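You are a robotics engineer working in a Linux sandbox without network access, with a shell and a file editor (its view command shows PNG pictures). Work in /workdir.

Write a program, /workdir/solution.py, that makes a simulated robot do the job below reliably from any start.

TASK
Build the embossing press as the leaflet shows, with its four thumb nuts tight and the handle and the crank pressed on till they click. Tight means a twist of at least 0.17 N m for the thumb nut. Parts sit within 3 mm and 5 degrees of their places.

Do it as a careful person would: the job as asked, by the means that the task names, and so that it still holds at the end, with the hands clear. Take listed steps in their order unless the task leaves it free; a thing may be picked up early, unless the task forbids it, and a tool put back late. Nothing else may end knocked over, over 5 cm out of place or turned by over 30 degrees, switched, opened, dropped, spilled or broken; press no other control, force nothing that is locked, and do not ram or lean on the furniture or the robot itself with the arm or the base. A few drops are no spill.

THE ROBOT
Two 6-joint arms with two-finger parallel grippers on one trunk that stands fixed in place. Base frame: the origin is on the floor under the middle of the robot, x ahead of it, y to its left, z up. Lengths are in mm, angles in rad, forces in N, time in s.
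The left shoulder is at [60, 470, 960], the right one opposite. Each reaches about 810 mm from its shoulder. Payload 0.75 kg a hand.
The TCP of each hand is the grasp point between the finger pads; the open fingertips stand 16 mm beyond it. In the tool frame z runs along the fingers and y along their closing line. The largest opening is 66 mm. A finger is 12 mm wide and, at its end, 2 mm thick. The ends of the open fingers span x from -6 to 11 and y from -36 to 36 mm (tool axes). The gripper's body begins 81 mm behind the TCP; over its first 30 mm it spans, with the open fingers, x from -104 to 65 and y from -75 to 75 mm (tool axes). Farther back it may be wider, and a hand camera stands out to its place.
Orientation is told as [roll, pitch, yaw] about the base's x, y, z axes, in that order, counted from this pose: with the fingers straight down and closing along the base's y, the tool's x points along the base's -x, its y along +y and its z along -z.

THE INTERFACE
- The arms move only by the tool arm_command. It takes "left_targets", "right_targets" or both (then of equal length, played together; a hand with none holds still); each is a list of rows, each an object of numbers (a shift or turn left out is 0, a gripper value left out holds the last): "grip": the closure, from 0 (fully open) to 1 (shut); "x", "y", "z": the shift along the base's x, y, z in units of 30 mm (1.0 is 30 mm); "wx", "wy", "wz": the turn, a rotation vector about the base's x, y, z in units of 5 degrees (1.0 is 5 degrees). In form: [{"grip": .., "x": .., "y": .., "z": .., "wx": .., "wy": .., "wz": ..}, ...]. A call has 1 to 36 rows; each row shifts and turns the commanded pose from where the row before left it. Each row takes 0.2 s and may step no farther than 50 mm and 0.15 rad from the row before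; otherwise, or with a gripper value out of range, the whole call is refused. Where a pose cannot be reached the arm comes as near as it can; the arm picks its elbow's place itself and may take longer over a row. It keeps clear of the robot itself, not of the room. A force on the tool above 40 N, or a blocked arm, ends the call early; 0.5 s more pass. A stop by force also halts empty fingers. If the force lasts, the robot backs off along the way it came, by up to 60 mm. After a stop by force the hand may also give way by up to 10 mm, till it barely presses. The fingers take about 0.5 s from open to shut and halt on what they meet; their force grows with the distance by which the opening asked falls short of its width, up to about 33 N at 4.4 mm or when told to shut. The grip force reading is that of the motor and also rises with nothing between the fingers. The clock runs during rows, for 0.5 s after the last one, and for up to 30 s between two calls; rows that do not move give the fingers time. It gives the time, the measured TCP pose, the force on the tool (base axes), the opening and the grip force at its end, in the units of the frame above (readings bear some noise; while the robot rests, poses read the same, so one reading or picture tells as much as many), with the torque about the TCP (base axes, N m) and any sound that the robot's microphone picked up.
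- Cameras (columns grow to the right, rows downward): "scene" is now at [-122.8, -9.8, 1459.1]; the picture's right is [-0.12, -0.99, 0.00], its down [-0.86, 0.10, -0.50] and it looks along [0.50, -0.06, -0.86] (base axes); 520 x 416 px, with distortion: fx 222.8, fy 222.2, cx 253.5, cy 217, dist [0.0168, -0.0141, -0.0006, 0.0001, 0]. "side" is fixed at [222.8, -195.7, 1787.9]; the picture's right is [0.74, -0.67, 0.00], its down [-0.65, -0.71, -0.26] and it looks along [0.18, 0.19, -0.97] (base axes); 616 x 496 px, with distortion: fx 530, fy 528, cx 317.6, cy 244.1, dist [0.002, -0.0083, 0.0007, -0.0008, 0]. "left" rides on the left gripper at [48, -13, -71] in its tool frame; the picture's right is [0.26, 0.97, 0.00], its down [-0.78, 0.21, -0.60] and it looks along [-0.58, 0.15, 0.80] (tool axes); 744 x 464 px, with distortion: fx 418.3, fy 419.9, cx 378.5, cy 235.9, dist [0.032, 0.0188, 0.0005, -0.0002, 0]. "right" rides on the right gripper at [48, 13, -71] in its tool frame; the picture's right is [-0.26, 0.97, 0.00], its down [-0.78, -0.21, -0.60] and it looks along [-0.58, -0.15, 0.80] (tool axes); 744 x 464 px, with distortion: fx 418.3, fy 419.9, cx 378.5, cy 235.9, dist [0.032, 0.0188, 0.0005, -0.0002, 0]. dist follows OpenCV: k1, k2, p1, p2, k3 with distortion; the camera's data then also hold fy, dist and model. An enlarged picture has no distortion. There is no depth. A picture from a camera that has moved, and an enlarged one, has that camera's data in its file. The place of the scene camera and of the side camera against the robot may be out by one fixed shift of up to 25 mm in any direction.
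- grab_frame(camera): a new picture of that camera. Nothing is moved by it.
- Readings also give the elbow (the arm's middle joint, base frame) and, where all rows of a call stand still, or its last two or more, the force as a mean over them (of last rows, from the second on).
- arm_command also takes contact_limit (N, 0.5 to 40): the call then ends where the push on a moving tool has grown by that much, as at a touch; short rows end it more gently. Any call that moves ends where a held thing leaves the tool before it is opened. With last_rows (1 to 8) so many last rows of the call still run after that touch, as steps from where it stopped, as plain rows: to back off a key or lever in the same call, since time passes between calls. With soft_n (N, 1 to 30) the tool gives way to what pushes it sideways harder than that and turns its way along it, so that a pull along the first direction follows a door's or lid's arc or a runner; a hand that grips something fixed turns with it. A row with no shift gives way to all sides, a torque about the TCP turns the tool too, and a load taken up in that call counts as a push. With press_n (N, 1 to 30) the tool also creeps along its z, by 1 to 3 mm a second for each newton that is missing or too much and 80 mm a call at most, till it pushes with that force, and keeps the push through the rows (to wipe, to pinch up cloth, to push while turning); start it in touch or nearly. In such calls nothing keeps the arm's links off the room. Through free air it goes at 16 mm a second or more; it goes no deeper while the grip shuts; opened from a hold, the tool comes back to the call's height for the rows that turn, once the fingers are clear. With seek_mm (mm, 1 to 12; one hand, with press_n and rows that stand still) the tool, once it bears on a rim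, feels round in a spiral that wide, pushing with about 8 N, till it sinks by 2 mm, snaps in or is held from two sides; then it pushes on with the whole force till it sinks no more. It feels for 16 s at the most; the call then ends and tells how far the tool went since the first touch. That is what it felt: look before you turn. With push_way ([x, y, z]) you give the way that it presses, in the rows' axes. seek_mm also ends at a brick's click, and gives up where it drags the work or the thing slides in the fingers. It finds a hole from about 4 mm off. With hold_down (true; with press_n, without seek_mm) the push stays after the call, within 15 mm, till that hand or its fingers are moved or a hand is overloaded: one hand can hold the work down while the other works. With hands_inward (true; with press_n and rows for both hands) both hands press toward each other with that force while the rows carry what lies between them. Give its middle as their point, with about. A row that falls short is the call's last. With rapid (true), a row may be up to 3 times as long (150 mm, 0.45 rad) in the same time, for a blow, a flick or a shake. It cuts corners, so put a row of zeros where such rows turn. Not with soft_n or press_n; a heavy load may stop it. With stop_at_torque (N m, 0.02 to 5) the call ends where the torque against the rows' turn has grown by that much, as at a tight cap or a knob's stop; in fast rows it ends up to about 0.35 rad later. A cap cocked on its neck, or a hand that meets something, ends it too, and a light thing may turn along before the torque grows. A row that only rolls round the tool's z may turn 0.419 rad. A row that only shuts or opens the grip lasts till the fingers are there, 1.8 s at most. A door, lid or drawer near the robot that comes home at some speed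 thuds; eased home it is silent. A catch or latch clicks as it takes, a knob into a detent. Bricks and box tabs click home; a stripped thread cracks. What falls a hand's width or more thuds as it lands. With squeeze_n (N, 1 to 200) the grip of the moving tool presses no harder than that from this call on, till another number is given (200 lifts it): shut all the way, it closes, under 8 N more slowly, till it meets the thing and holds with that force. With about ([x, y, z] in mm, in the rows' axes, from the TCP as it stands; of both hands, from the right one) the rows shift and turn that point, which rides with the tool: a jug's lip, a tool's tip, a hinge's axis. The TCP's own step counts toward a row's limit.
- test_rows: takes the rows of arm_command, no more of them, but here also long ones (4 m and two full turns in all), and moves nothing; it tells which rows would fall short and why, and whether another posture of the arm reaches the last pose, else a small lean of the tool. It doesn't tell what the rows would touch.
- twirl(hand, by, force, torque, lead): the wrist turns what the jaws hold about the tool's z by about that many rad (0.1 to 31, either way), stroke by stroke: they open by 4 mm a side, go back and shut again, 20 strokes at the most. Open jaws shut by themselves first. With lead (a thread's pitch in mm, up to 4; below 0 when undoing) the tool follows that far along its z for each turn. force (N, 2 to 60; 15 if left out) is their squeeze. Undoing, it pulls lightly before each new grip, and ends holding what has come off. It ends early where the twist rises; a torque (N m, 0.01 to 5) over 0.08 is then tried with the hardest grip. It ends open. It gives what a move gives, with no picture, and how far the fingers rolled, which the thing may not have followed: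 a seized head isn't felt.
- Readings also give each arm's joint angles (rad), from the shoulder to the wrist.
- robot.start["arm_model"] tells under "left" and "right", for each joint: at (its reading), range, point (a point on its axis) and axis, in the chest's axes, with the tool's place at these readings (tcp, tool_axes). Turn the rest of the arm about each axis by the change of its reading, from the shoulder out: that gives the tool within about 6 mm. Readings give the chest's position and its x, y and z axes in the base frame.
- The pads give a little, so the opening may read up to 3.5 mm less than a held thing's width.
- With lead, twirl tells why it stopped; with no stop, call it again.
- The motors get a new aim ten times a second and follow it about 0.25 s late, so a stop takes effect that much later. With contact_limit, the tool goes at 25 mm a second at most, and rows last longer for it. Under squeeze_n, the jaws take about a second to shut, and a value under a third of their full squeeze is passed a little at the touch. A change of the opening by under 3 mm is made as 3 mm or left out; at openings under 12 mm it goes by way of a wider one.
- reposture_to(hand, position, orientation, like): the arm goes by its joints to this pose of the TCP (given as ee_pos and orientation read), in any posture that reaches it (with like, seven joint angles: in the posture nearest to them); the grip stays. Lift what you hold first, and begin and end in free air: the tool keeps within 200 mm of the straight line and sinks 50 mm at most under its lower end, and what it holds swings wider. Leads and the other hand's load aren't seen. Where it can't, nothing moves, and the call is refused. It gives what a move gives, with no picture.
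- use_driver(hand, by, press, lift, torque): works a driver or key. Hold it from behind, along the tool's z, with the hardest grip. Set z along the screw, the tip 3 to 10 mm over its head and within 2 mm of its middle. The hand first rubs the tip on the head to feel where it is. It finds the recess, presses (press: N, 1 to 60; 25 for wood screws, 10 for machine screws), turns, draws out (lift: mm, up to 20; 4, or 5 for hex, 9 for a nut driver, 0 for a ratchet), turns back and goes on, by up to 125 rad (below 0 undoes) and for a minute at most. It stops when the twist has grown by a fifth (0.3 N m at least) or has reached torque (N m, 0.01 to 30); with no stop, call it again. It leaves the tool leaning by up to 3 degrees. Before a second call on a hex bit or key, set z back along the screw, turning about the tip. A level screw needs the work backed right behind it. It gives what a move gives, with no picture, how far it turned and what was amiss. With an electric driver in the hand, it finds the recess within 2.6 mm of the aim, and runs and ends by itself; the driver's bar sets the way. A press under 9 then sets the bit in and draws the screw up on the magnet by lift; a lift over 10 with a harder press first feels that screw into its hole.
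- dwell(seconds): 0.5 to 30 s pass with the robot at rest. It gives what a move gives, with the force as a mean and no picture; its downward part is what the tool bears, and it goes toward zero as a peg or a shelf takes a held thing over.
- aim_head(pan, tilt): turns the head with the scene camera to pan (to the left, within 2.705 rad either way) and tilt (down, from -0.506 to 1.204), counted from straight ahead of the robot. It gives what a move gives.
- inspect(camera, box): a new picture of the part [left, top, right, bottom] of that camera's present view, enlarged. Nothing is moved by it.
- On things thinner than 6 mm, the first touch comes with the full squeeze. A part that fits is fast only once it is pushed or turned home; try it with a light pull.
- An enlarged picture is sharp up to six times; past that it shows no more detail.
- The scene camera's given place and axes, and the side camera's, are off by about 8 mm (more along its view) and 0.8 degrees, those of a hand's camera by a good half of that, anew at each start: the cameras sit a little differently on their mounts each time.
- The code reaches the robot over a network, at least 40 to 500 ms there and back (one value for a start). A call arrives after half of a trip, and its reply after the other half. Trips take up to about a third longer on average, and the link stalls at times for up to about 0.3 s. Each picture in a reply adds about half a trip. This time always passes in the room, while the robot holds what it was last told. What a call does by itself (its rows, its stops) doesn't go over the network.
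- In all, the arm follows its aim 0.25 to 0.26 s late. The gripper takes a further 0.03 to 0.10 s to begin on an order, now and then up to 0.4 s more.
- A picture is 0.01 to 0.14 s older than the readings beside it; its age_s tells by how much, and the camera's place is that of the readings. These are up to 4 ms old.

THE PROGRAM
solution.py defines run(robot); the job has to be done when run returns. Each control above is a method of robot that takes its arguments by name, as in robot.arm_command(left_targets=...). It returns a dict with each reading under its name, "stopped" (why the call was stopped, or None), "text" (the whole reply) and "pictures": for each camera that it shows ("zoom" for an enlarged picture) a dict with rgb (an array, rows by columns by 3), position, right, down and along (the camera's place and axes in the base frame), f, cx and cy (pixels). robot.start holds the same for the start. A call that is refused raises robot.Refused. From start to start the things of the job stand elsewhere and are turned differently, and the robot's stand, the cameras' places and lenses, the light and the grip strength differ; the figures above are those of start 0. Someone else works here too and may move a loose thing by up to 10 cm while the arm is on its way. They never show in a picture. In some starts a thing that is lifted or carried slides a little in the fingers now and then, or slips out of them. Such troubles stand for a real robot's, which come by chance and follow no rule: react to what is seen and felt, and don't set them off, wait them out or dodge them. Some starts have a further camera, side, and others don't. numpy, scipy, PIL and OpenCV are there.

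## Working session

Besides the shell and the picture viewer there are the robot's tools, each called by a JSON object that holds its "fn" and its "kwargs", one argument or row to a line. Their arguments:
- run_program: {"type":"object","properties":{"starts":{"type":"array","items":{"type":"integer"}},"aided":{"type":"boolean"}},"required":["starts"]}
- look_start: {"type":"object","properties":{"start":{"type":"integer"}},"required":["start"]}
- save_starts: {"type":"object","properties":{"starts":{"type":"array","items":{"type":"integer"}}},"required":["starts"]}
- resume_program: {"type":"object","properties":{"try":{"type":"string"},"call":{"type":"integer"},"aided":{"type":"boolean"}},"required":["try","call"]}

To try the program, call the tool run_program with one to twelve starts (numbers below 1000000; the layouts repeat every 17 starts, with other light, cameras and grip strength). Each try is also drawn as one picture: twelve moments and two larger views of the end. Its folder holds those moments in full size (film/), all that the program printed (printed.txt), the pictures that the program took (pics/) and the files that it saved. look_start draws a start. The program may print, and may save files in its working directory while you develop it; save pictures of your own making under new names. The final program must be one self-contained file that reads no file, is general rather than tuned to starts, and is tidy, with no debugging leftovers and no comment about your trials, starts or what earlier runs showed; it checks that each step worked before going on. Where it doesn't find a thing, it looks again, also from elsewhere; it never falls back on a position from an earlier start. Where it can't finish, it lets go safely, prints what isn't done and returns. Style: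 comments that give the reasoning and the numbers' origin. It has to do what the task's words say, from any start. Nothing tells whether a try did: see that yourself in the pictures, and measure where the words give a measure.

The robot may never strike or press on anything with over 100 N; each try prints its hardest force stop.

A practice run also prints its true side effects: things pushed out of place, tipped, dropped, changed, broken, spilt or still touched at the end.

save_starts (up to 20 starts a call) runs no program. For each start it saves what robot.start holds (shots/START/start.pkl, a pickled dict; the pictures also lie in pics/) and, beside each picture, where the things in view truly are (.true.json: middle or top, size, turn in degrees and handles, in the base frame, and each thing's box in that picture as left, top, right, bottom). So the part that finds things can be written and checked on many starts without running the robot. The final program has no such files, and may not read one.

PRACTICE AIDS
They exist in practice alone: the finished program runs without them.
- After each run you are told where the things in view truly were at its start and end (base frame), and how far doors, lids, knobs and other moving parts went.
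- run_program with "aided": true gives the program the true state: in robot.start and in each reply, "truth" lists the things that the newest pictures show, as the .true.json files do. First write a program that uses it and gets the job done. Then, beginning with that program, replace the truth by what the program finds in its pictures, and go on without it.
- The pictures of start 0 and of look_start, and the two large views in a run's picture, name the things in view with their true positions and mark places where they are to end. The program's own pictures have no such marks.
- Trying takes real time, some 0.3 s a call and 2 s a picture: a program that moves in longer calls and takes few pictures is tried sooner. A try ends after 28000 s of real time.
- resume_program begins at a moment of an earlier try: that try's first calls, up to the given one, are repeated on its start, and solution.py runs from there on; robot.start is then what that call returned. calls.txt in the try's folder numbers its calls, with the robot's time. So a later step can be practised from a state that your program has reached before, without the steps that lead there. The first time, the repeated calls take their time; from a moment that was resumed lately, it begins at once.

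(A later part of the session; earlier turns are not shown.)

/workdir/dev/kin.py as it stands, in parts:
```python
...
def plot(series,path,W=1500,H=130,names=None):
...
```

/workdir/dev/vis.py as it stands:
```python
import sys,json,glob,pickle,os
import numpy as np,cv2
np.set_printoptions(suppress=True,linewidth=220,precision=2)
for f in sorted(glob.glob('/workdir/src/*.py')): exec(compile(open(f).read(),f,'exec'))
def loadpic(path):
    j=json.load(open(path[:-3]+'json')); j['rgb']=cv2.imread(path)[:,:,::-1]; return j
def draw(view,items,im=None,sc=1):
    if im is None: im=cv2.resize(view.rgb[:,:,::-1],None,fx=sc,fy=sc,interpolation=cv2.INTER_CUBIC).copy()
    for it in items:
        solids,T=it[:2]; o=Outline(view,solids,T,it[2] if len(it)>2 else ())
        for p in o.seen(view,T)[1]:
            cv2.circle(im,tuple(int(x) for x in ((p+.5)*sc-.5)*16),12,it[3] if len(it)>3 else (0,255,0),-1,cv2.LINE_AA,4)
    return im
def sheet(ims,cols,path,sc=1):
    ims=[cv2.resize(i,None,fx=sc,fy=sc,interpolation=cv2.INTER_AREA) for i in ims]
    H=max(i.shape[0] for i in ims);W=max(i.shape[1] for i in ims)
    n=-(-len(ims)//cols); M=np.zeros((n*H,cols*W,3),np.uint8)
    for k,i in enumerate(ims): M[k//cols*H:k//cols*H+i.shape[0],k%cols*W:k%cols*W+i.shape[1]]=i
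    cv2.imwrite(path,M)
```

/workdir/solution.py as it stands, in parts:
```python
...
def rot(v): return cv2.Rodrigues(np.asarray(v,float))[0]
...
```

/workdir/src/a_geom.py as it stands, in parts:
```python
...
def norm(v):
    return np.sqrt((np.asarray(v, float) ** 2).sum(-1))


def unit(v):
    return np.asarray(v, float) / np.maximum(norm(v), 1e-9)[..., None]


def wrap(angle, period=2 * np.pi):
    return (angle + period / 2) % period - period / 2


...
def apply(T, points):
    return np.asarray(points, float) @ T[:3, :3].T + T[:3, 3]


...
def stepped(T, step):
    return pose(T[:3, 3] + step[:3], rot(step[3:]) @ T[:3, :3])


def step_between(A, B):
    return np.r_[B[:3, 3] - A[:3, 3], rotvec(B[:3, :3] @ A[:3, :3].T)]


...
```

```bash
cd /workdir
python - <<'E'
import pickle,numpy as np
np.set_printoptions(suppress=True,precision=4,linewidth=200)
for s in (0,5):
    st=pickle.load(open(f'/workdir/shots/{s}/start.pkl','rb'))
    for h in ('left','right'):
        m=st['arm_model'][h]
        if s==0 or h=='left':
            print({k:v for k,v in m.items()})
print([k for k in st], st['arm_model'].keys())
E
grep -n "finger" -B3 -A8 runs/011_start5/solution.py | tail -40
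```

```text
{'at': [0.5873, 0.08447, 0.0, 1.73887, -0.00175, 1.3343, 0.58399], 'range': [[-3.05433, 3.05433], [-1.81514, 1.22173], [0.0, 0.0], [0.03491, 3.10669], [-3.05433, 3.05433], [-1.8326, 2.19911], [-3.05433, 3.05433]], 'point': [[60.0, 470.0, -48.1], [60.0, 470.0, 0.0], [60.0, 470.0, 0.0], [130.5, 423.1, 293.9], [291.7, 315.8, 243.9], [372.3, 262.1, 218.9], [371.0, 263.2, 114.2]], 'axis': [[0.0, 0.0, -1.0], [0.5541, 0.8325, 0.0], [0.0, 0.0, 0.0], [0.5541, 0.8325, 0.0], [-0.806, 0.5365, 0.2499], [0.5544, 0.8322, 0.0017], [0.0125, -0.0104, 0.9999]], 'slides': [False, False, False, False, False, False, False], 'tcp': [369.9, 264.2, 19.2], 'tool_axes': [[-0.9999, 0.0027, 0.0118], [0.0029, 0.9999, 0.0103], [-0.0117, 0.0104, -0.9999]]}
{'at': [1.06692, 0.34819, 0.0, 1.07093, -0.00035, 1.73835, 1.06064], 'range': [[-3.05433, 3.05433], [-1.81514, 1.22173], [0.0, 0.0], [0.03491, 3.10669], [-3.05433, 3.05433], [-1.8326, 2.19911], [-3.05433, 3.05433]], 'point': [[60.0, -470.0, -48.0], [60.0, -470.0, 0.0], [60.0, -470.0, 0.0], [136.4, -331.3, 261.7], [231.9, -158.2, 291.9], [279.6, -71.6, 307.0], [278.8, -73.1, 202.3]], 'axis': [[0.0, 0.0, 1.0], [-0.8757, 0.4828, 0.0], [0.0, 0.0, 0.0], [-0.8757, 0.4828, 0.0], [0.4772, 0.8657, 0.1512], [-0.8757, 0.4828, -0.0004], [-0.0073, -0.0139, -0.9999]], 'slides': [False, False, False, False, False, False, False], 'tcp': [278.2, -74.4, 107.3], 'tool_axes': [[-1.0, -0.0054, 0.0066], [-0.0055, 0.9999, -0.0139], [-0.0065, -0.0139, -0.9999]]}
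{'at': [0.69377, 0.06528, 0.0, 1.51687, 0.00087, 1.57708, 0.6915], 'range': [[-3.05433, 3.05433], [-1.81514, 1.22173], [0.0, 0.0], [0.03491, 3.10669], [-3.05433, 3.05433], [-1.8326, 2.19911], [-3.05433, 3.05433]], 'point': [[60.0, 470.0, -48.1], [60.0, 470.0, 0.0], [60.0, 470.0, 0.0], [120.7, 419.5, 295.5], [274.5, 291.6, 293.2], [351.4, 227.7, 292.1], [349.9, 228.8, 187.4]], 'axis': [[0.0, 0.0, -1.0], [0.6394, 0.7689, 0.0], [0.0, 0.0, 0.0], [0.6394, 0.7689, 0.0], [-0.7688, 0.6394, 0.0113], [0.6394, 0.7689, -0.001], [0.0142, -0.0106, 0.9998]], 'slides': [False, False, False, False, False, False, False], 'tcp': [348.6, 229.8, 92.4], 'tool_axes': [[-0.9999, 0.0014, 0.0134], [0.0015, 0.9999, 0.0105], [-0.0134, 0.0106, -0.9999]]}
['stopped', 'text', 't', 'left_ee_pos', 'left_orientation', 'left_ft_force', 'left_wrist_torque', 'left_gripper_width', 'left_gripper_force', 'left_joint angles', 'left_elbow', 'right_ee_pos', 'right_orientation', 'right_ft_force', 'right_wrist_torque', 'right_gripper_width', 'right_gripper_force', 'right_joint angles', 'right_elbow', 'chest position', 'chest axes', 'head pan, tilt', 'pictures', 'arm_model'] dict_keys(['left', 'right'])
45-    for h,s in (('left',1),('right',-1)):
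46-        b.go(h,[560,s*330,1200],R_of([0,-1.1,0]))
47-        for g in (0,0.25,0.5,0.75,1,0):
48:            grip(h,g); shot(h,'finger')
49-    b.go('left',[500,90,1150],R_of([0,-1.2,-0.5])); b.go('right',[430,-60,1080],R_of([0,-1.1,1.2]))
50-    shot('right','other')
51-    b.go('left',[500,90,1150],R_of([0,-1.2,-0.5])@Rot.from_euler('z',1.2).as_matrix()); shot('right','other')
52-    for h in park: b.go(h,park[h],R_of([0,0,0]))
53-    P=np.array([t['centre'] for t in robot.start['truth'] if t['name']=='press base'][0]); P[2]=770
54-    for h,s in (('left',1),('right',-1)):
55-        n=0
56-        while n<30:
```

```bash
cd /workdir && cat > src/d_chain.py <<'E'


# ----------------------------------------------------------------------------------------------
# Kinematics.
# ----------------------------------------------------------------------------------------------

MOVING = [0, 1, 3, 4, 5, 6]         # of the seven joints in the readings, the third is rigid
DOWN = np.diag([-1.0, 1.0, -1.0])   # the tool's axes at the orientation [0, 0, 0]


def cross(a, b):
    return np.array([a[1] * b[2] - a[2] * b[1], a[2] * b[0] - a[0] * b[2], a[0] * b[1] - a[1] * b[0]])


def angle_about(axis, a, b):
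    return np.arctan2(axis @ cross(a, b), a @ b - (a @ axis) * (b @ axis))


class Chain:
    """An arm as its model tells: a turntable, a shoulder, an elbow, and a wrist whose three axes meet."""

    def __init__(self, model, chest):
        self.at = np.array(model["at"])[MOVING]
        self.low, self.high = np.array(model["range"])[MOVING].T
        self.points = np.array(model["point"])[MOVING] + chest
        self.axes = unit(np.array(model["axis"])[MOVING])
        u, _, vt = np.linalg.svd(np.array(model["tool_axes"]).T)
        self.tool = pose(np.array(model["tcp"]) + chest, u @ vt)
        self.shoulder, self.elbow, self.wrist = self.points[[1, 2, 4]]
        self.wrist_in_tool = apply(inv(self.tool), self.wrist)

    def links(self, q):
        """The tool's pose, and a point and the axis of each joint."""
        R, t, points, axes = np.eye(3), np.zeros(3), [], []
        for point, axis, angle in zip(self.points, self.axes, q - self.at):
            points.append(R @ point + t)
            axes.append(R @ axis)
            R = R @ rot(axis * angle)
            t = points[-1] - R @ point
        return pose(t, R) @ self.tool, np.array(points), np.array(axes)

    def pose(self, q):
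        return self.links(q)[0]

    def jacobian(self, q):
        T, points, axes = self.links(q)
        return np.r_[cross(axes.T, (T[:3, 3] - points).T), axes.T]

    def solve(self, T):
        """The angles for a pose, elbow up and wrist bent down; None if it is too far."""
        a = self.axes
        upper, fore = self.elbow - self.shoulder, self.wrist - self.elbow
        goal = apply(T, self.wrist_in_tool) - self.shoulder
        cosine = (goal @ goal - upper @ upper - fore @ fore) / (2 * norm(upper) * norm(fore))
        if abs(cosine) >= 1:
            return None
        d = np.zeros(6)
        d[0] = angle_about(a[0], upper + fore, goal)
        d[2] = np.arccos(cosine) - angle_about(a[2], upper, fore)
        swing, bend = rot(a[0] * d[0]), rot(a[2] * d[2])
        d[1] = angle_about(a[1], upper + bend @ fore, swing.T @ goal)
        rest = (swing @ rot(a[1] * d[1]) @ bend).T @ T[:3, :3] @ self.tool[:3, :3].T
        d[4] = np.arccos(np.clip(a[3] @ rest @ a[5], -1, 1)) - np.arccos(a[3] @ a[5])
        pitch = rot(a[4] * d[4])
        d[3] = angle_about(a[3], pitch @ a[5], rest @ a[5])
        d[5] = angle_about(a[5], a[4], (rot(a[3] * d[3]) @ pitch).T @ rest @ a[4])
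        return wrap(self.at + d)

    def room(self, q):
        """How far (rad) the posture is from a joint's end, a stretched elbow or a straight wrist."""
        if q is None:
            return -1.0
        return min((q - self.low).min(), (self.high - q).min(), q[2] - 0.2, q[4] - 0.15)
E
cat > dev/build.py <<'E'
import sys,glob,re
# build.py [experiment.py] : src/*.py (+ experiment, whose run() overrides) -> solution.py
s=''.join(open(f).read() for f in sorted(glob.glob('/workdir/src/*.py')))
for f in sys.argv[1:]: s+='\n\n'+open(f).read()
compile(s,'solution.py','exec'); open('/workdir/solution.py','w').write(s); print(s.count('\n'),'lines')
E
cat > /tmp/e1.py <<'E'
import pickle
def run(robot):
    h='left'; C=Chain(robot.start['arm_model'][h],(0,0,960)); rng=np.random.default_rng(0); L=[]
    def RT(r): return pose(r[h+'_ee_pos'],Rotation.from_euler('xyz',r[h+'_orientation']).as_matrix()@DOWN)
    robot.reposture_to(hand='right',position=[300,-400,1080],orientation=[0,0,0])
    robot.reposture_to(hand=h,position=[370,60,900],orientation=[0,0,-0.9])
    S={'cmd':pose((370,60,900),rot(-.9*Z)@DOWN)}; q0=C.solve(S['cmd']); print(q0,step_between(C.pose(q0),S['cmd']))
    def play(qs,**k):
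        rows=[]
        for q in qs:
            T=C.pose(q); d=step_between(S['cmd'],T)/([30]*3+[5*DEG]*3); S['cmd']=T
            rows.append(dict(zip(('x','y','z','wx','wy','wz'),map(float,d))))
        return robot.arm_command(left_targets=rows,**k)
    back=np.array([15,-60,-45,20,30,20])/1000
    for name,prof,k in (('1',[0],{}),('4',[.75,.5,.25,0],{}),('ease',[.6,.35,.2,.12,.07,.04,.02,.01,0],{}),('16',np.linspace(1,0,17)[1:],{}),('cl',[0],dict(contact_limit=30))):
        for i in range(26):
            d=rng.normal(0,.003,6)*(i>=8)
            play([q0+d+back]); r=play([q0+d+back*s for s in prof],**k)
            L.append((name,q0+d,C.solve(RT(r)),step_between(S['cmd'],RT(r)),r['left_ft_force']))
        a=[l for l in L if l[0]==name]; e=np.array([l[1]-l[2] for l in a])*1000; p=np.array([l[3][:3] for l in a])
        np.set_printoptions(precision=1,suppress=True)
        print(name,'lag',e[8:].mean(0),'sd same',e[1:8].std(0),'sd',e[8:].std(0),'mm',p[1:8].std(0),p[8:].std(0),np.mean([l[4] for l in a],0))
    pickle.dump(L,open('log.pkl','wb'))
E
python dev/build.py /tmp/e1.py
```

```text
635 lines
```

{"fn": "run_program", "kwargs": {
  "starts": [5,8]
}}

```text
start 5: the program crashed; ended at 30 s after 35 calls; force stops 0; side effects: none; picture: runs/013_start5/film.png
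truly, at the start (base frame, mm): press base middle [394.0, -17.0, 795.0], turned -8.0 degrees; side frame middle [550.0, 349.0, 782.0], turned -91.0 degrees; side frame middle [549.0, 291.0, 782.0], turned -91.0 degrees; bronze bearing block middle [464.0, 352.0, 760.0], turned -91.0 degrees; bronze bearing block middle [462.0, 290.0, 760.0], turned -91.0 degrees; bronze bearing block middle [451.0, 225.0, 760.0], turned -146.0 degrees; bronze bearing block middle [465.0, 93.0, 754.0], turned -102.0 degrees; pressure pad middle [394.0, 343.0, 751.0], turned -162.0 degrees; pressure pad middle [397.0, 292.0, 751.0], turned -91.0 degrees; plain steel roller middle [579.0, -353.0, 762.0], turned -1.0 degrees; ribbed brass roller middle [523.0, -343.0, 762.0], turned -1.0 degrees; feed plate middle [350.0, -284.0, 766.0], turned -91.0 degrees; feed plate middle [308.0, -407.0, 764.0], turned 57.0 degrees; gear guard middle [547.0, 227.0, 784.0], turned -91.0 degrees; top bridge middle [443.0, -346.0, 759.0], turned -91.0 degrees; thumb nut middle [336.0, 355.0, 753.0], turned -91.0 degrees
truly, at the end (base frame, mm): press base middle [394.0, -17.0, 795.0], turned -8.0 degrees; side frame middle [550.0, 349.0, 782.0], turned -91.0 degrees; side frame middle [549.0, 291.0, 782.0], turned -91.0 degrees; bronze bearing block middle [464.0, 352.0, 760.0], turned -91.0 degrees; bronze bearing block middle [462.0, 290.0, 760.0], turned -91.0 degrees; bronze bearing block middle [451.0, 225.0, 760.0], turned -146.0 degrees; bronze bearing block middle [465.0, 93.0, 754.0], turned -102.0 degrees; pressure pad middle [394.0, 343.0, 751.0], turned -162.0 degrees; pressure pad middle [397.0, 292.0, 751.0], turned -91.0 degrees; plain steel roller middle [579.0, -353.0, 762.0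], turned -1.0 degrees; ribbed brass roller middle [523.0, -343.0, 762.0], turned -1.0 degrees; feed plate middle [350.0, -284.0, 766.0], turned -91.0 degrees; feed plate middle [308.0, -407.0, 764.0], turned 57.0 degrees; gear guard middle [547.0, 227.0, 784.0], turned -91.0 degrees; top bridge middle [443.0, -346.0, 759.0], turned -91.0 degrees; thumb nut middle [336.0, 355.0, 753.0], turned -91.0 degrees
[ 9.23493360e-01  6.18406512e-01  1.18865631e+00 -8.13820744e-05
  1.33527931e+00  2.26599403e-02] [ 3.74440106e-03  1.43281514e-02 -3.22757655e-05 -8.46642533e-10
 -6.40023116e-10  3.60112864e-14]
Traceback (most recent call last):
  File "solution.py", line 630, in run
    play([q0+d+back]); r=play([q0+d+back*s for s in prof],**k)
    ~~~~^^^^^^^^^^^^^
  File "solution.py", line 625, in play
    return robot.arm_command(left_targets=rows,**k)
           ~~~~~~~~~~~~~~~~~^^^^^^^^^^^^^^^^^^^^^^^
Refused: row 1 steps farther than a row can; nothing moved

start 8: the program crashed; ended at 40 s after 35 calls; force stops 0; side effects: none; picture: runs/013_start8/film.png
truly, at the start (base frame, mm): press base middle [480.0, -20.0, 795.0], turned -90.0 degrees; side frame middle [553.0, 342.0, 782.0], turned -90.0 degrees; side frame middle [553.0, 284.0, 782.0], turned -90.0 degrees; bronze bearing block middle [451.0, 353.0, 760.0], turned -33.0 degrees; bronze bearing block middle [457.0, 298.0, 760.0], turned 160.0 degrees; bronze bearing block middle [467.0, 219.0, 760.0], turned -90.0 degrees; bronze bearing block middle [375.0, 19.0, 754.0], turned 99.0 degrees; pressure pad middle [401.0, 343.0, 751.0], turned -90.0 degrees; pressure pad middle [401.0, 281.0, 751.0], turned -90.0 degrees; plain steel roller middle [577.0, -345.0, 762.0], turned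 -1.0 degrees; ribbed brass roller middle [522.0, -334.0, 762.0], turned -1.0 degrees; feed plate middle [349.0, -273.0, 766.0], turned -91.0 degrees; feed plate middle [282.0, -413.0, 760.0], turned 77.0 degrees; gear guard middle [553.0, 220.0, 784.0], turned -90.0 degrees; top bridge middle [442.0, -336.0, 759.0], turned -91.0 degrees; thumb nut middle [339.0, 343.0, 753.0], turned -90.0 degrees
truly, at the end (base frame, mm): press base middle [480.0, -20.0, 795.0], turned -90.0 degrees; side frame middle [553.0, 342.0, 782.0], turned -90.0 degrees; side frame middle [553.0, 284.0, 782.0], turned -90.0 degrees; bronze bearing block middle [451.0, 353.0, 760.0], turned -33.0 degrees; bronze bearing block middle [457.0, 298.0, 760.0], turned 160.0 degrees; bronze bearing block middle [467.0, 219.0, 760.0], turned -90.0 degrees; bronze bearing block middle [375.0, 19.0, 754.0], turned 99.0 degrees; pressure pad middle [401.0, 343.0, 751.0], turned -90.0 degrees; pressure pad middle [401.0, 281.0, 751.0], turned -90.0 degrees; plain steel roller middle [577.0, -345.0, 762.0], turned -1.0 degrees; ribbed brass roller middle [522.0, -334.0, 762.0], turned -1.0 degrees; feed plate middle [349.0, -273.0, 766.0], turned -91.0 degrees; feed plate middle [282.0, -413.0, 760.0], turned 77.0 degrees; gear guard middle [553.0, 220.0, 784.0], turned -90.0 degrees; top bridge middle [442.0, -336.0, 759.0], turned -91.0 degrees; thumb nut middle [339.0, 343.0, 753.0], turned -90.0 degrees
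[9.23436219e-01 6.18397247e-01 1.18842910e+00 5.91950558e-05
 1.33554420e+00 2.25760687e-02] [-5.84038233e-02 -1.10841669e-02  3.02568726e-05 -1.44566770e-10
 -1.09290621e-10 -1.61784097e-15]
Traceback (most recent call last):
  File "solution.py", line 630, in run
    play([q0+d+back]); r=play([q0+d+back*s for s in prof],**k)
    ~~~~^^^^^^^^^^^^^
  File "solution.py", line 625, in play
    return robot.arm_command(left_targets=rows,**k)
           ~~~~~~~~~~~~~~~~~^^^^^^^^^^^^^^^^^^^^^^^
Refused: row 1 steps farther than a row can; nothing moved
```

```bash
cd /workdir && sed -i 's/\[15,-60,-45,20,30,20\]/[15,-60,45,20,-30,20]/' /tmp/e1.py && python dev/build.py /tmp/e1.py
```

```text
635 lines
```

{"fn": "run_program", "kwargs": {
  "starts": [5]
}}

```text
start 5: the program ran to its end; ended at 371 s after 262 calls; force stops 0; side effects: none; picture: runs/014_start5/film.png
truly, at the start (base frame, mm): press base middle [394.0, -17.0, 795.0], turned -8.0 degrees; side frame middle [550.0, 349.0, 782.0], turned -91.0 degrees; side frame middle [549.0, 291.0, 782.0], turned -91.0 degrees; bronze bearing block middle [464.0, 352.0, 760.0], turned -91.0 degrees; bronze bearing block middle [462.0, 290.0, 760.0], turned -91.0 degrees; bronze bearing block middle [451.0, 225.0, 760.0], turned -146.0 degrees; bronze bearing block middle [465.0, 93.0, 754.0], turned -102.0 degrees; pressure pad middle [394.0, 343.0, 751.0], turned -162.0 degrees; pressure pad middle [397.0, 292.0, 751.0], turned -91.0 degrees; plain steel roller middle [579.0, -353.0, 762.0], turned -1.0 degrees; ribbed brass roller middle [523.0, -343.0, 762.0], turned -1.0 degrees; feed plate middle [350.0, -284.0, 766.0], turned -91.0 degrees; feed plate middle [308.0, -407.0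, 764.0], turned 57.0 degrees; gear guard middle [547.0, 227.0, 784.0], turned -91.0 degrees; top bridge middle [443.0, -346.0, 759.0], turned -91.0 degrees; thumb nut middle [336.0, 355.0, 753.0], turned -91.0 degrees
truly, at the end (base frame, mm): press base middle [394.0, -17.0, 795.0], turned -8.0 degrees; side frame middle [550.0, 349.0, 782.0], turned -91.0 degrees; side frame middle [549.0, 291.0, 782.0], turned -91.0 degrees; bronze bearing block middle [464.0, 352.0, 760.0], turned -91.0 degrees; bronze bearing block middle [462.0, 290.0, 760.0], turned -91.0 degrees; bronze bearing block middle [451.0, 225.0, 760.0], turned -146.0 degrees; bronze bearing block middle [465.0, 93.0, 754.0], turned -102.0 degrees; pressure pad middle [394.0, 343.0, 751.0], turned -162.0 degrees; pressure pad middle [397.0, 292.0, 751.0], turned -91.0 degrees; plain steel roller middle [579.0, -353.0, 762.0], turned -1.0 degrees; ribbed brass roller middle [523.0, -343.0, 762.0], turned -1.0 degrees; feed plate middle [350.0, -284.0, 766.0], turned -91.0 degrees; feed plate middle [308.0, -407.0, 764.0], turned 57.0 degrees; gear guard middle [547.0, 227.0, 784.0], turned -91.0 degrees; top bridge middle [443.0, -346.0, 759.0], turned -91.0 degrees; thumb nut middle [336.0, 355.0, 753.0], turned -91.0 degrees
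[ 9.23493360e-01  6.18406512e-01  1.18865631e+00 -8.13820744e-05
  1.33527931e+00  2.26599403e-02] [ 3.74440106e-03  1.43281514e-02 -3.22757655e-05 -8.46642533e-10
 -6.40023116e-10  3.60112864e-14]
1 lag [ -0.6  -3.9 -18.8  -2.3   3.9  -2.5] sd same [1.7 3.3 5.4 2.3 3.5 2.2] sd [1.3 2.6 5.5 1.9 4.9 1.9] mm [0.8 0.7 0.9] [0.7 0.4 1. ] [-4.   5.4 -0.6]
4 lag [ -4.4  -6.3 -16.4  -1.4   4.6  -5.3] sd same [1.2 1.8 3.4 1.2 2.3 2.4] sd [1.  3.  4.7 1.2 3.3 2.8] mm [0.5 0.6 0.4] [0.5 0.6 0.5] [-4.1  5.1 -0.7]
ease lag [ -9.1 -12.8  -4.7  -2.3  -2.8  -6.2] sd same [1.  1.4 2.7 2.  2.2 2.9] sd [1.3 3.6 5.7 1.7 3.9 2.5] mm [0.3 0.4 0.8] [0.4 0.9 0.5] [-3.6  4.8 -0.4]
16 lag [  1.1  -5.9 -19.2 -10.8   5.2  15.1] sd same [2.3 2.7 4.6 2.2 2.9 5. ] sd [4.1 3.6 6.8 3.3 4.4 5.5] mm [0.6 0.8 0.4] [0.8 1.5 0.5] [-3.7  4.9 -0.4]
cl lag [  5.8   2.1 -33.2 -14.8  12.4  20.6] sd same [1.6 2.6 3.1 1.8 2.6 2.7] sd [1.9 3.2 6.  1.4 4.4 3.2] mm [0.7 0.3 0.8] [0.7 0.8 0.7] [-4.   5.2 -0.5]
```

```bash
cd /workdir && head -c 900 runs/014_start5/calls.txt; cat > /tmp/b.py <<'E'
import sys; sys.path.insert(0,'/workdir/dev')
from vis import *
L=pickle.load(open('runs/014_start5/log.pkl','rb')); st=pickle.load(open('shots/5/start.pkl','rb'))
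C=Chain(st['arm_model']['left'],(0,0,960)); back=np.array([15,-60,45,20,-30,20])/1000
P={'1':[0],'4':[.75,.5,.25,0],'ease':[.6,.35,.2,.12,.07,.04,.02,.01,0],'16':np.linspace(1,0,17)[1:],'cl':[0]}
import kin
E=[]
for dec in (9,3,2):
    cmd=pose((370,60,900),rot(-.9*Z)@DOWN); real=cmd.copy(); e=[]
    for name,q,qm,_,_ in L:
        for s in [1]+list(P[name]):
            T=C.pose(q+back*s); U=np.array([30]*3+[5*DEG]*3); d=(step_between(cmd,T)/U).round(dec)*U; cmd=T; real=stepped(real,d)
        e.append(np.r_[(C.solve(real)-qm)*1000,step_between(real,C.pose(qm))*[1,1,1,1e3,1e3,1e3]])
    e=np.array(e); print(dec,e.std(0)); E.append(e)
kin.plot([[e[:,j] for e in E] for j in range(12)],'v/a.png',1000,80)
E
python /tmp/b.py
```

```text
1 1.9 s reposture_to
2 3.4 s reposture_to
3 4.3 s arm_command
4 5.1 s arm_command
5 5.9 s arm_command
6 6.7 s arm_command
7 7.5 s arm_command
8 8.3 s arm_command
9 9.1 s arm_command
10 9.9 s arm_command
11 10.7 s arm_command
12 11.7 s arm_command
13 12.5 s arm_command
14 13.3 s arm_command
15 14.1 s arm_command
16 14.9 s arm_command
17 15.7 s arm_command
18 16.5 s arm_command
19 17.3 s arm_command
20 18.1 s arm_command
21 18.9 s arm_command
22 19.7 s arm_command
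23 20.5 s arm_command
24 21.4 s arm_command
25 22.2 s arm_command
26 23.0 s arm_command
27 23.9 s arm_command
28 24.7 s arm_command
29 25.6 s arm_command
30 26.4 s arm_command
31 27.2 s arm_command
32 28.0 s arm_command
33 28.8 s arm_command
34 29.6 s arm_command
35 30.4 s arm_command
36 31.4 s arm_command
37 32.4 s arm_command
38 33.2 s arm_command
39 34.0 s arm_command
40 34.9 s arm_command
41 35.7 s arm_command
42 36.5 s arm_c9 [ 5.67  5.5  10.56  5.82  6.42 11.92  1.12  2.24  0.87  3.81  4.76  6.3 ]
3 [ 4.79  4.55  7.95  3.86  6.68 10.91  1.31  2.09  0.75  2.28  5.45  7.66]
2 [ 16.33  22.07 121.19  59.31 118.69  63.08  20.23   1.23  23.27  50.44  27.3   47.7 ]
```

View /workdir/v/a.png

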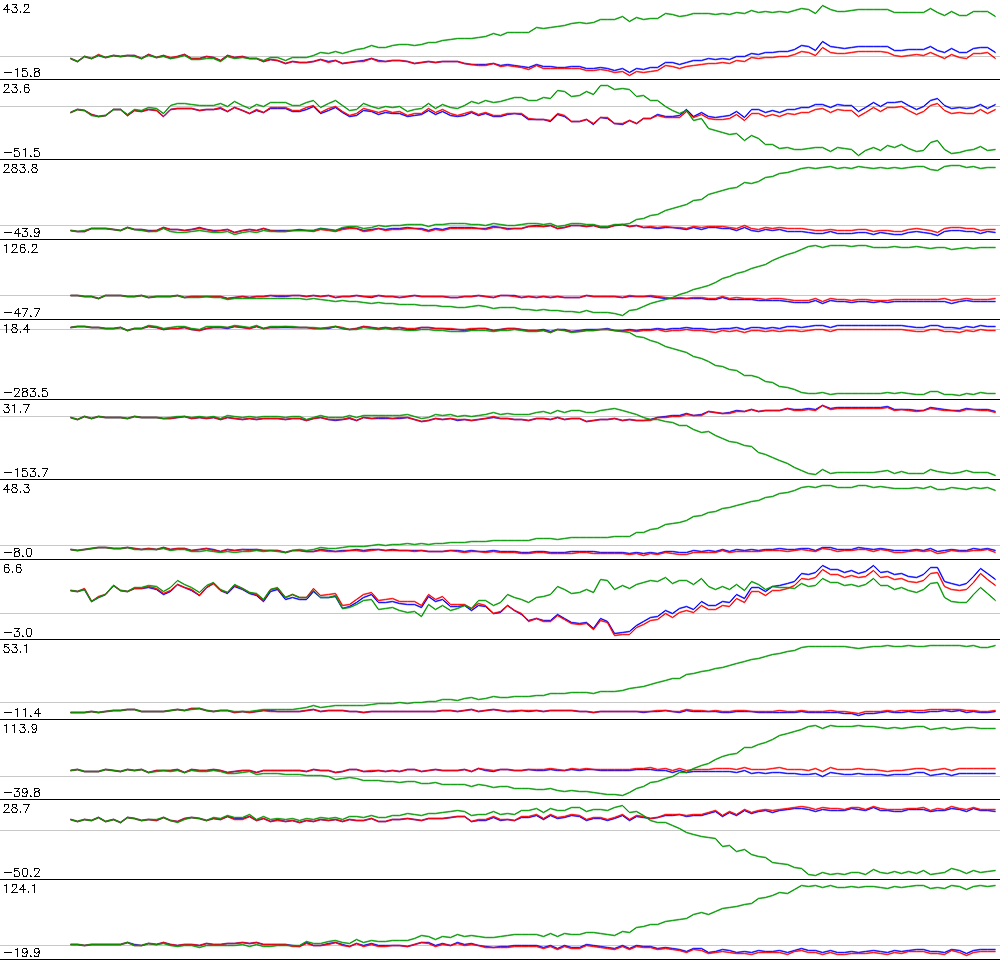

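```bash
cd /workdir && cat > /tmp/b.py <<'E'
import sys; sys.path.insert(0,'/workdir/dev')
from vis import *
L=pickle.load(open('runs/014_start5/log.pkl','rb')); st=pickle.load(open('shots/5/start.pkl','rb'))
C=Chain(st['arm_model']['left'],(0,0,960)); back=np.array([15,-60,45,20,-30,20])/1000
P={'1':[0],'4':[.75,.5,.25,0],'ease':[.6,.35,.2,.12,.07,.04,.02,.01,0],'16':np.linspace(1,0,17)[1:],'cl':[0]}
import kin
E=[]
def rnd(T,a,b): return pose(T[:3,3].round(a),Rotation.from_euler('xyz',Rotation.from_matrix(T[:3,:3]@DOWN).as_euler('xyz').round(b)).as_matrix()@DOWN)
for mode in ('none','row','mm','call'):
    cmd=pose((370,60,900),rot(-.9*Z)@DOWN); real=cmd.copy(); e=[]
    for name,q,qm,_,_ in L:
        for s in [1]+list(P[name]):
            T=C.pose(q+back*s); d=step_between(cmd,T); cmd=T
            if mode=='mm': d=np.r_[d[:3].round(1),d[3:].round(3)]
            real=stepped(real,d)
            if mode=='row' or (mode=='call' and s in(0,1)): real=rnd(real,1,3)
        e.append(np.r_[(C.solve(real)-qm)*1000,step_between(real,C.pose(qm))*[1,1,1,1e3,1e3,1e3]])
    e=np.array(e); print(mode,e.std(0)); E.append(e)
kin.plot([[e[:,j] for e in E] for j in range(6,12)],'v/a.png',1000,100)
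E
python /tmp/b.py
```

```text
none [ 5.67  5.5  10.56  5.82  6.42 11.92  1.12  2.24  0.87  3.81  4.76  6.3 ]
row [ 8.55 21.32 36.67 20.74 42.53 71.87  0.76  0.62  0.73 11.21 31.36 61.97]
mm [21.67 29.78 48.82 54.35 57.81 62.32  0.76  0.62  0.73 16.62 63.53 43.46]
call [ 5.67  8.59 16.47  8.08 14.03 15.83  1.13  2.21  0.84  9.88  3.21 10.03]
```

View /workdir/v/a.png

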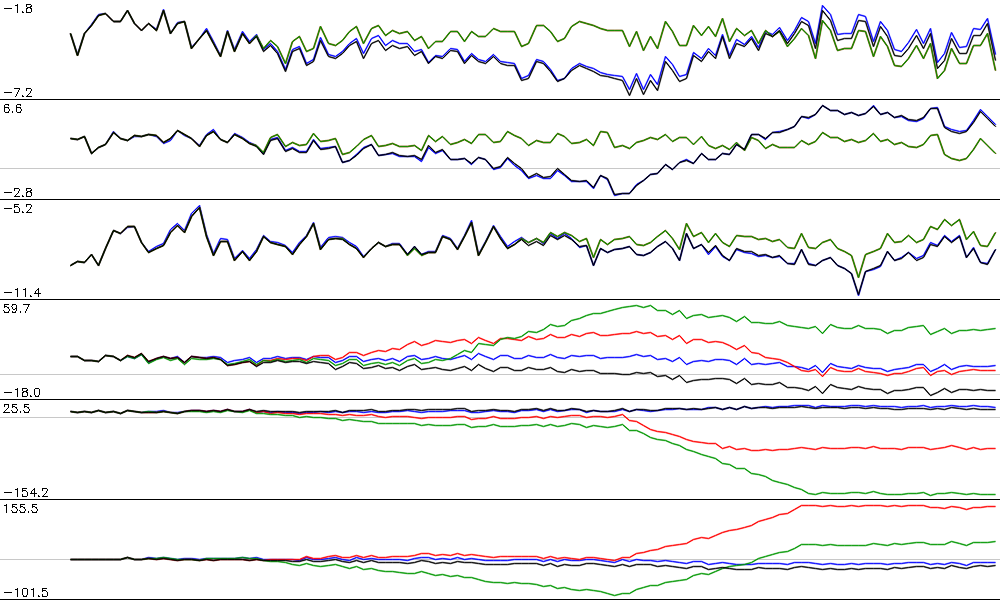

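```bash
cd /workdir && sed -i 's/d\[3:\].round(3)/d[3:].round(4)/; s/rnd(real,1,3)/rnd(real,1,4)/' /tmp/b.py && python /tmp/b.py
cat > /tmp/e1.py <<'E'
import pickle
def run(robot):
    H={'left':1,'right':-1}; C={h:Chain(robot.start['arm_model'][h],(0,0,960)) for h in H}; rng=np.random.default_rng(0); L=[]
    def RT(r,h): return pose(r[h+'_ee_pos'],Rotation.from_euler('xyz',r[h+'_orientation']).as_matrix()@DOWN)
    S={};Q={}
    for h,s in H.items():
        robot.reposture_to(hand=h,position=[350,s*300,1000],orientation=[0,0,0]); S[h]=pose((350,s*300,1000),DOWN); Q[h]=C[h].solve(S[h])
    def play(goal,n):
        k={}
        for h in H:
            rows=[]
            for q in np.linspace(Q[h],goal[h],n+1)[1:]:
                d=step_between(S[h],C[h].pose(q)); d=np.r_[d[:3].round(1),d[3:].round(4)]; S[h]=stepped(S[h],d)
                rows.append(dict(zip(('x','y','z','wx','wy','wz'),map(float,d/([30]*3+[5*DEG]*3)))))
            Q[h]=goal[h]; k[h+'_targets']=rows
        return robot.arm_command(**k)
    for i in range(22):
        g={}
        for h,s in H.items():
            while True:
                T=pose((rng.uniform(300,640),s*rng.uniform(170,330),rng.uniform(915,960)),rot([rng.normal(0,.15),-rng.uniform(0,.6),0])@rot(Z*rng.uniform(-1.6,1.6))@DOWN)
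                g[h]=C[h].solve(T)
                if C[h].room(g[h])>.2: break
        play(g,34)
        sg=rng.choice([-1,1],6)
        for s in (1,-1,1):
            r=play({h:g[h]+s*sg*np.array([10,30,40,15,25,15])/1000 for h in H},5)
            for h in H: L.append((h,i,s*sg,Q[h],C[h].solve(RT(r,h)),r[h+'_ft_force'],r[h+'_wrist_torque'],r['stopped']))
    pickle.dump((robot.start['arm_model'],L),open('log.pkl','wb'))
E
python dev/build.py /tmp/e1.py
```

```text
none [ 5.67  5.5  10.56  5.82  6.42 11.92  1.12  2.24  0.87  3.81  4.76  6.3 ]
row [2.05 3.44 6.27 5.59 5.97 8.55 0.76 0.62 0.73 3.52 5.33 5.93]
mm [ 2.85  3.29  5.74  8.09  4.95 11.54  0.76  0.62  0.73  6.4   5.48  7.21]
call [ 5.53  5.5  10.65  5.61  6.49 11.54  1.13  2.21  0.84  3.82  4.49  6.15]
641 lines
```

{"fn": "run_program", "kwargs": {
  "starts": [22,8,11]
}}

```text
start 22: the program ran to its end; ended at 272 s after 90 calls; force stops 0; side effects: none; picture: runs/015_start22/film.png
truly, at the start (base frame, mm): press base middle [394.0, -17.0, 795.0], turned -8.0 degrees; side frame middle [550.0, 349.0, 782.0], turned -91.0 degrees; side frame middle [549.0, 291.0, 782.0], turned -91.0 degrees; bronze bearing block middle [464.0, 352.0, 760.0], turned -91.0 degrees; bronze bearing block middle [462.0, 290.0, 760.0], turned -91.0 degrees; bronze bearing block middle [451.0, 225.0, 760.0], turned -146.0 degrees; bronze bearing block middle [465.0, 93.0, 754.0], turned -102.0 degrees; pressure pad middle [394.0, 343.0, 751.0], turned -162.0 degrees; pressure pad middle [397.0, 292.0, 751.0], turned -91.0 degrees; plain steel roller middle [579.0, -353.0, 762.0], turned -1.0 degrees; ribbed brass roller middle [523.0, -343.0, 762.0], turned -1.0 degrees; feed plate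 middle [350.0, -284.0, 766.0], turned -91.0 degrees; feed plate middle [308.0, -407.0, 764.0], turned 57.0 degrees; gear guard middle [547.0, 227.0, 784.0], turned -91.0 degrees; top bridge middle [443.0, -346.0, 759.0], turned -91.0 degrees; thumb nut middle [336.0, 355.0, 753.0], turned -91.0 degrees
truly, at the end (base frame, mm): press base middle [394.0, -17.0, 795.0], turned -8.0 degrees; side frame middle [550.0, 349.0, 782.0], turned -91.0 degrees; side frame middle [549.0, 291.0, 782.0], turned -91.0 degrees; bronze bearing block middle [464.0, 352.0, 760.0], turned -91.0 degrees; bronze bearing block middle [462.0, 290.0, 760.0], turned -91.0 degrees; bronze bearing block middle [451.0, 225.0, 760.0], turned -146.0 degrees; bronze bearing block middle [465.0, 93.0, 754.0], turned -102.0 degrees; pressure pad middle [394.0, 343.0, 751.0], turned -162.0 degrees; pressure pad middle [397.0, 292.0, 751.0], turned -91.0 degrees; plain steel roller middle [579.0, -353.0, 762.0], turned -1.0 degrees; ribbed brass roller middle [523.0, -343.0, 762.0], turned -1.0 degrees; feed plate middle [350.0, -284.0, 766.0], turned -91.0 degrees; feed plate middle [308.0, -407.0, 764.0], turned 57.0 degrees; gear guard middle [547.0, 227.0, 784.0], turned -91.0 degrees; top bridge middle [443.0, -346.0, 759.0], turned -91.0 degrees; thumb nut middle [336.0, 355.0, 753.0], turned -91.0 degrees

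start 8: the program ran to its end; ended at 301 s after 90 calls; force stops 0; side effects: none; picture: runs/015_start8/film.png
truly, at the start (base frame, mm): press base middle [480.0, -20.0, 795.0], turned -90.0 degrees; side frame middle [553.0, 342.0, 782.0], turned -90.0 degrees; side frame middle [553.0, 284.0, 782.0], turned -90.0 degrees; bronze bearing block middle [451.0, 353.0, 760.0], turned -33.0 degrees; bronze bearing block middle [457.0, 298.0, 760.0], turned 160.0 degrees; bronze bearing block middle [467.0, 219.0, 760.0], turned -90.0 degrees; bronze bearing block middle [375.0, 19.0, 754.0], turned 99.0 degrees; pressure pad middle [401.0, 343.0, 751.0], turned -90.0 degrees; pressure pad middle [401.0, 281.0, 751.0], turned -90.0 degrees; plain steel roller middle [577.0, -345.0, 762.0], turned -1.0 degrees; ribbed brass roller middle [522.0, -334.0, 762.0], turned -1.0 degrees; feed plate middle [349.0, -273.0, 766.0], turned -91.0 degrees; feed plate middle [282.0, -413.0, 760.0], turned 77.0 degrees; gear guard middle [553.0, 220.0, 784.0], turned -90.0 degrees; top bridge middle [442.0, -336.0, 759.0], turned -91.0 degrees; thumb nut middle [339.0, 343.0, 753.0], turned -90.0 degrees
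truly, at the end (base frame, mm): press base middle [480.0, -20.0, 795.0], turned -90.0 degrees; side frame middle [553.0, 342.0, 782.0], turned -90.0 degrees; side frame middle [553.0, 284.0, 782.0], turned -90.0 degrees; bronze bearing block middle [451.0, 353.0, 760.0], turned -33.0 degrees; bronze bearing block middle [457.0, 298.0, 760.0], turned 160.0 degrees; bronze bearing block middle [467.0, 219.0, 760.0], turned -90.0 degrees; bronze bearing block middle [375.0, 19.0, 754.0], turned 99.0 degrees; pressure pad middle [401.0, 343.0, 751.0], turned -90.0 degrees; pressure pad middle [401.0, 281.0, 751.0], turned -90.0 degrees; plain steel roller middle [577.0, -345.0, 762.0], turned -1.0 degrees; ribbed brass roller middle [522.0, -334.0, 762.0], turned -1.0 degrees; feed plate middle [349.0, -273.0, 766.0], turned -91.0 degrees; feed plate middle [282.0, -413.0, 760.0], turned 77.0 degrees; gear guard middle [553.0, 220.0, 784.0], turned -90.0 degrees; top bridge middle [442.0, -336.0, 759.0], turned -91.0 degrees; thumb nut middle [339.0, 343.0, 753.0], turned -90.0 degrees

start 11: the program ran to its end; ended at 273 s after 90 calls; force stops 0; side effects: none; picture: runs/015_start11/film.png
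truly, at the start (base frame, mm): press base middle [502.0, -17.0, 795.0], turned 122.0 degrees; side frame middle [653.0, 342.0, 782.0], turned -90.0 degrees; side frame middle [653.0, 284.0, 782.0], turned -90.0 degrees; bronze bearing block middle [567.0, 343.0, 760.0], turned -90.0 degrees; bronze bearing block middle [543.0, 283.0, 760.0], turned 2.0 degrees; bronze bearing block middle [567.0, 219.0, 760.0], turned -90.0 degrees; bronze bearing block middle [578.0, 166.0, 760.0], turned -57.0 degrees; pressure pad middle [501.0, 343.0, 751.0], turned -90.0 degrees; pressure pad middle [501.0, 281.0, 751.0], turned -90.0 degrees; plain steel roller middle [676.0, -335.0, 762.0], turned 0.0 degrees; ribbed brass roller middle [620.0, -326.0, 762.0], turned 0.0 degrees; feed plate middle [406.0, -273.0, 764.0], turned 28.0 degrees; feed plate middle [440.0, -475.0, 760.0], turned -4.0 degrees; gear guard middle [653.0, 220.0, 784.0], turned -90.0 degrees; top bridge middle [541.0, -330.0, 759.0], turned -90.0 degrees; thumb nut middle [439.0, 343.0, 753.0], turned -90.0 degrees
truly, at the end (base frame, mm): press base middle [502.0, -17.0, 795.0], turned 122.0 degrees; side frame middle [653.0, 342.0, 782.0], turned -90.0 degrees; side frame middle [653.0, 284.0, 782.0], turned -90.0 degrees; bronze bearing block middle [567.0, 343.0, 760.0], turned -90.0 degrees; bronze bearing block middle [543.0, 283.0, 760.0], turned 2.0 degrees; bronze bearing block middle [567.0, 219.0, 760.0], turned -90.0 degrees; bronze bearing block middle [578.0, 166.0, 760.0], turned -57.0 degrees; pressure pad middle [501.0, 343.0, 751.0], turned -90.0 degrees; pressure pad middle [501.0, 281.0, 751.0], turned -90.0 degrees; plain steel roller middle [676.0, -335.0, 762.0], turned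 0.0 degrees; ribbed brass roller middle [620.0, -326.0, 762.0], turned 0.0 degrees; feed plate middle [406.0, -273.0, 764.0], turned 28.0 degrees; feed plate middle [440.0, -475.0, 760.0], turned -4.0 degrees; gear guard middle [653.0, 220.0, 784.0], turned -90.0 degrees; top bridge middle [541.0, -330.0, 759.0], turned -90.0 degrees; thumb nut middle [439.0, 343.0, 753.0], turned -90.0 degrees
```

```bash
cd /workdir && cat > /tmp/c.py <<'E'
import sys; sys.path.insert(0,'/workdir/dev')
from vis import *
np.set_printoptions(precision=1)
for s in (22,8,11):
    M,L=pickle.load(open(f'runs/015_start{s}/log.pkl','rb'))
    for h in('left','right'):
        C=Chain(M[h],(0,0,960)); a=[l for l in L if l[0]==h]
        lag=np.array([l[3]-l[4] for l in a]).reshape(-1,3,6)*1000; sg=np.array([l[2] for l in a]).reshape(-1,3,6); Q=np.array([l[3] for l in a]).reshape(-1,3,6)[:,1:].mean(1)
        tau=np.array([C.jacobian(l[4]).T@np.r_[np.array(l[5])/1000,l[6]] for l in a]).reshape(-1,3,6)
        f=(lag*sg)[:,1:].mean(1); c=lag[:,1:].mean(1)
        G=[]
        for q in Q:
            T,P,A=C.links(q); g=lambda p:(np.cross(A,p-P)[:,2])/100
            G.append([g(P[2])*[0,1,0,0,0,0],g(P[4]),g(T[:3,3])-g(P[4])])
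        G=np.array(G); out=[]
        for j,cols in ((1,[0,1]),(2,[1,2]),(3,[2]),(4,[2])):
            A=np.c_[G[:,cols,j],np.ones(len(G))]; x=np.linalg.lstsq(A,c[:,j],rcond=None)[0]; out.append(str(x)+' %.1f'%(c[:,j]-A@x).std())
        print(s,h,'f',f.mean(0),'sd',f.std(0),'c',c.mean(0),c.std(0),'\n    ',out,'tau f',np.round((tau*sg)[:,1:].mean((0,1))*100),np.round(tau[:,1:].mean((0,1))*100))
E
python /tmp/c.py
```

```text
22 left f [ 3.  13.5  9.1  2.9  4.4  2.5] sd [1.1 2.6 2.8 2.1 2.9 2.7] c [  0.3 -16.7  -8.6  -2.3   0.4   1.1] [1.  3.5 2.1 2.1 1.9 2.4] 
     ['[ 10.8  -5.  -22.8] 1.5', '[ 9.9  0.4 19.4] 1.8', '[ 3.3 -1.2] 1.8', '[0.1 0.4] 1.9'] tau f [ -11.  -32. -117.    1.    4.    0.] [-1. 25.  8.  1. -4.  1.]
22 right f [ 2.5 12.8  6.8  3.8  3.2  2.7] sd [1.4 2.5 2.  2.3 2.6 2.9] c [ -0.2 -17.4  -7.2  -0.6  -1.2  -0.5] [1.  5.1 2.4 2.3 2.7 2.7] 
     ['[ 2.1  3.4 -0.7] 1.2', '[ -3.1   0.9 -15.4] 2.4', '[3.9 0.5] 1.9', '[ 0.8 -0.9] 2.7'] tau f [  -8.  -19. -103.    1.    3.   -0.] [  1.  19.  -2.   2. -10.   0.]
8 left f [ 2.3 13.5  7.4  2.8  3.8  3. ] sd [1.4 3.  2.4 2.2 2.6 3.1] c [ -0.2 -17.3  -7.5  -0.6  -1.2  -0.6] [1.3 3.5 3.6 2.6 3.2 3.3] 
     ['[  8.2  -3.1 -19. ] 1.8', '[14.4  1.4 33.6] 3.1', '[2.3 0.1] 2.5', '[-1.1 -1.6] 3.2'] tau f [ -10.  -24. -120.    2.    6.   -0.] [ 0. 19.  1. -0. -7.  0.]
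8 right f [ 2.6 13.   8.8  2.1  4.2  2.2] sd [1.2 3.  2.5 1.8 1.9 2.6] c [  0.3 -16.3  -8.2  -1.3  -0.5   1.5] [1.  5.7 3.6 2.9 3.  2.6] 
     ['[-0.1  5.6  6.7] 2.3', '[ -3.2   1.5 -16.5] 3.6', '[4.7 0.1] 2.5', '[2.1 0.4] 3.0'] tau f [  -3.  -15. -120.   -1.    2.   -1.] [ 8. 24.  7.  3. -6. -1.]
11 left f [ 2.7 12.9  6.9  3.4  3.9  2.5] sd [1.2 2.9 2.6 1.4 2.5 2.1] c [ -0.  -16.2  -8.7  -0.9  -0.4   0.4] [1.  4.3 2.6 2.2 2.3 2.8] 
     ['[ 6.   0.1 -7.5] 1.9', '[5.8 1.3 8.1] 2.5', '[ 2.6 -0. ] 2.0', '[ 0.2 -0.3] 2.3'] tau f [ -4. -33. -86.  -1.   3.  -1.] [ 3. 25.  7.  2. -5.  0.]
11 right f [ 2.8 13.3  6.9  2.9  3.4  1.9] sd [1.5 3.5 3.  2.6 3.  3.3] c [  0.2 -15.5  -9.6  -1.6   0.3   1.1] [1.3 5.  4.  2.7 3.5 2.8] 
     ['[ 11.3  -4.9 -20.9] 2.1', '[ 8.   2.1 14. ] 3.7', '[6.2 0.1] 2.0', '[-0.1  0.3] 3.5'] tau f [ -5. -30. -96.  -1.   4.  -1.] [  2.  16.  -8.   0. -12.   0.]
```

```bash
cd /workdir
python - <<'E'
import sys; sys.path.insert(0,'/workdir/dev')
from vis import *
st,L=pickle.load(open('runs/011_start5/log.pkl','rb'))
ims=[l[4]['rgb'][:,:,::-1] for l in L if l[0]=='other']
ims=[(255*(i/255.)**.6).astype(np.uint8) for i in ims]
f=sorted(glob.glob('runs/011_start5/film/*.png')); print(f)
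ims+=[cv2.resize(cv2.imread(f[k]),(744,464)) for k in (4,5)]
sheet(ims,2,'v/a.png')
E
```

```text
['runs/011_start5/film/00_0s.png', 'runs/011_start5/film/01_16s.png', 'runs/011_start5/film/02_34s.png', 'runs/011_start5/film/03_56s.png', 'runs/011_start5/film/04_75s.png', 'runs/011_start5/film/05_93s.png', 'runs/011_start5/film/06_116s.png', 'runs/011_start5/film/07_136s.png', 'runs/011_start5/film/08_161s.png', 'runs/011_start5/film/09_189s.png', 'runs/011_start5/film/10_222s.png', 'runs/011_start5/film/11_256s.png']
```

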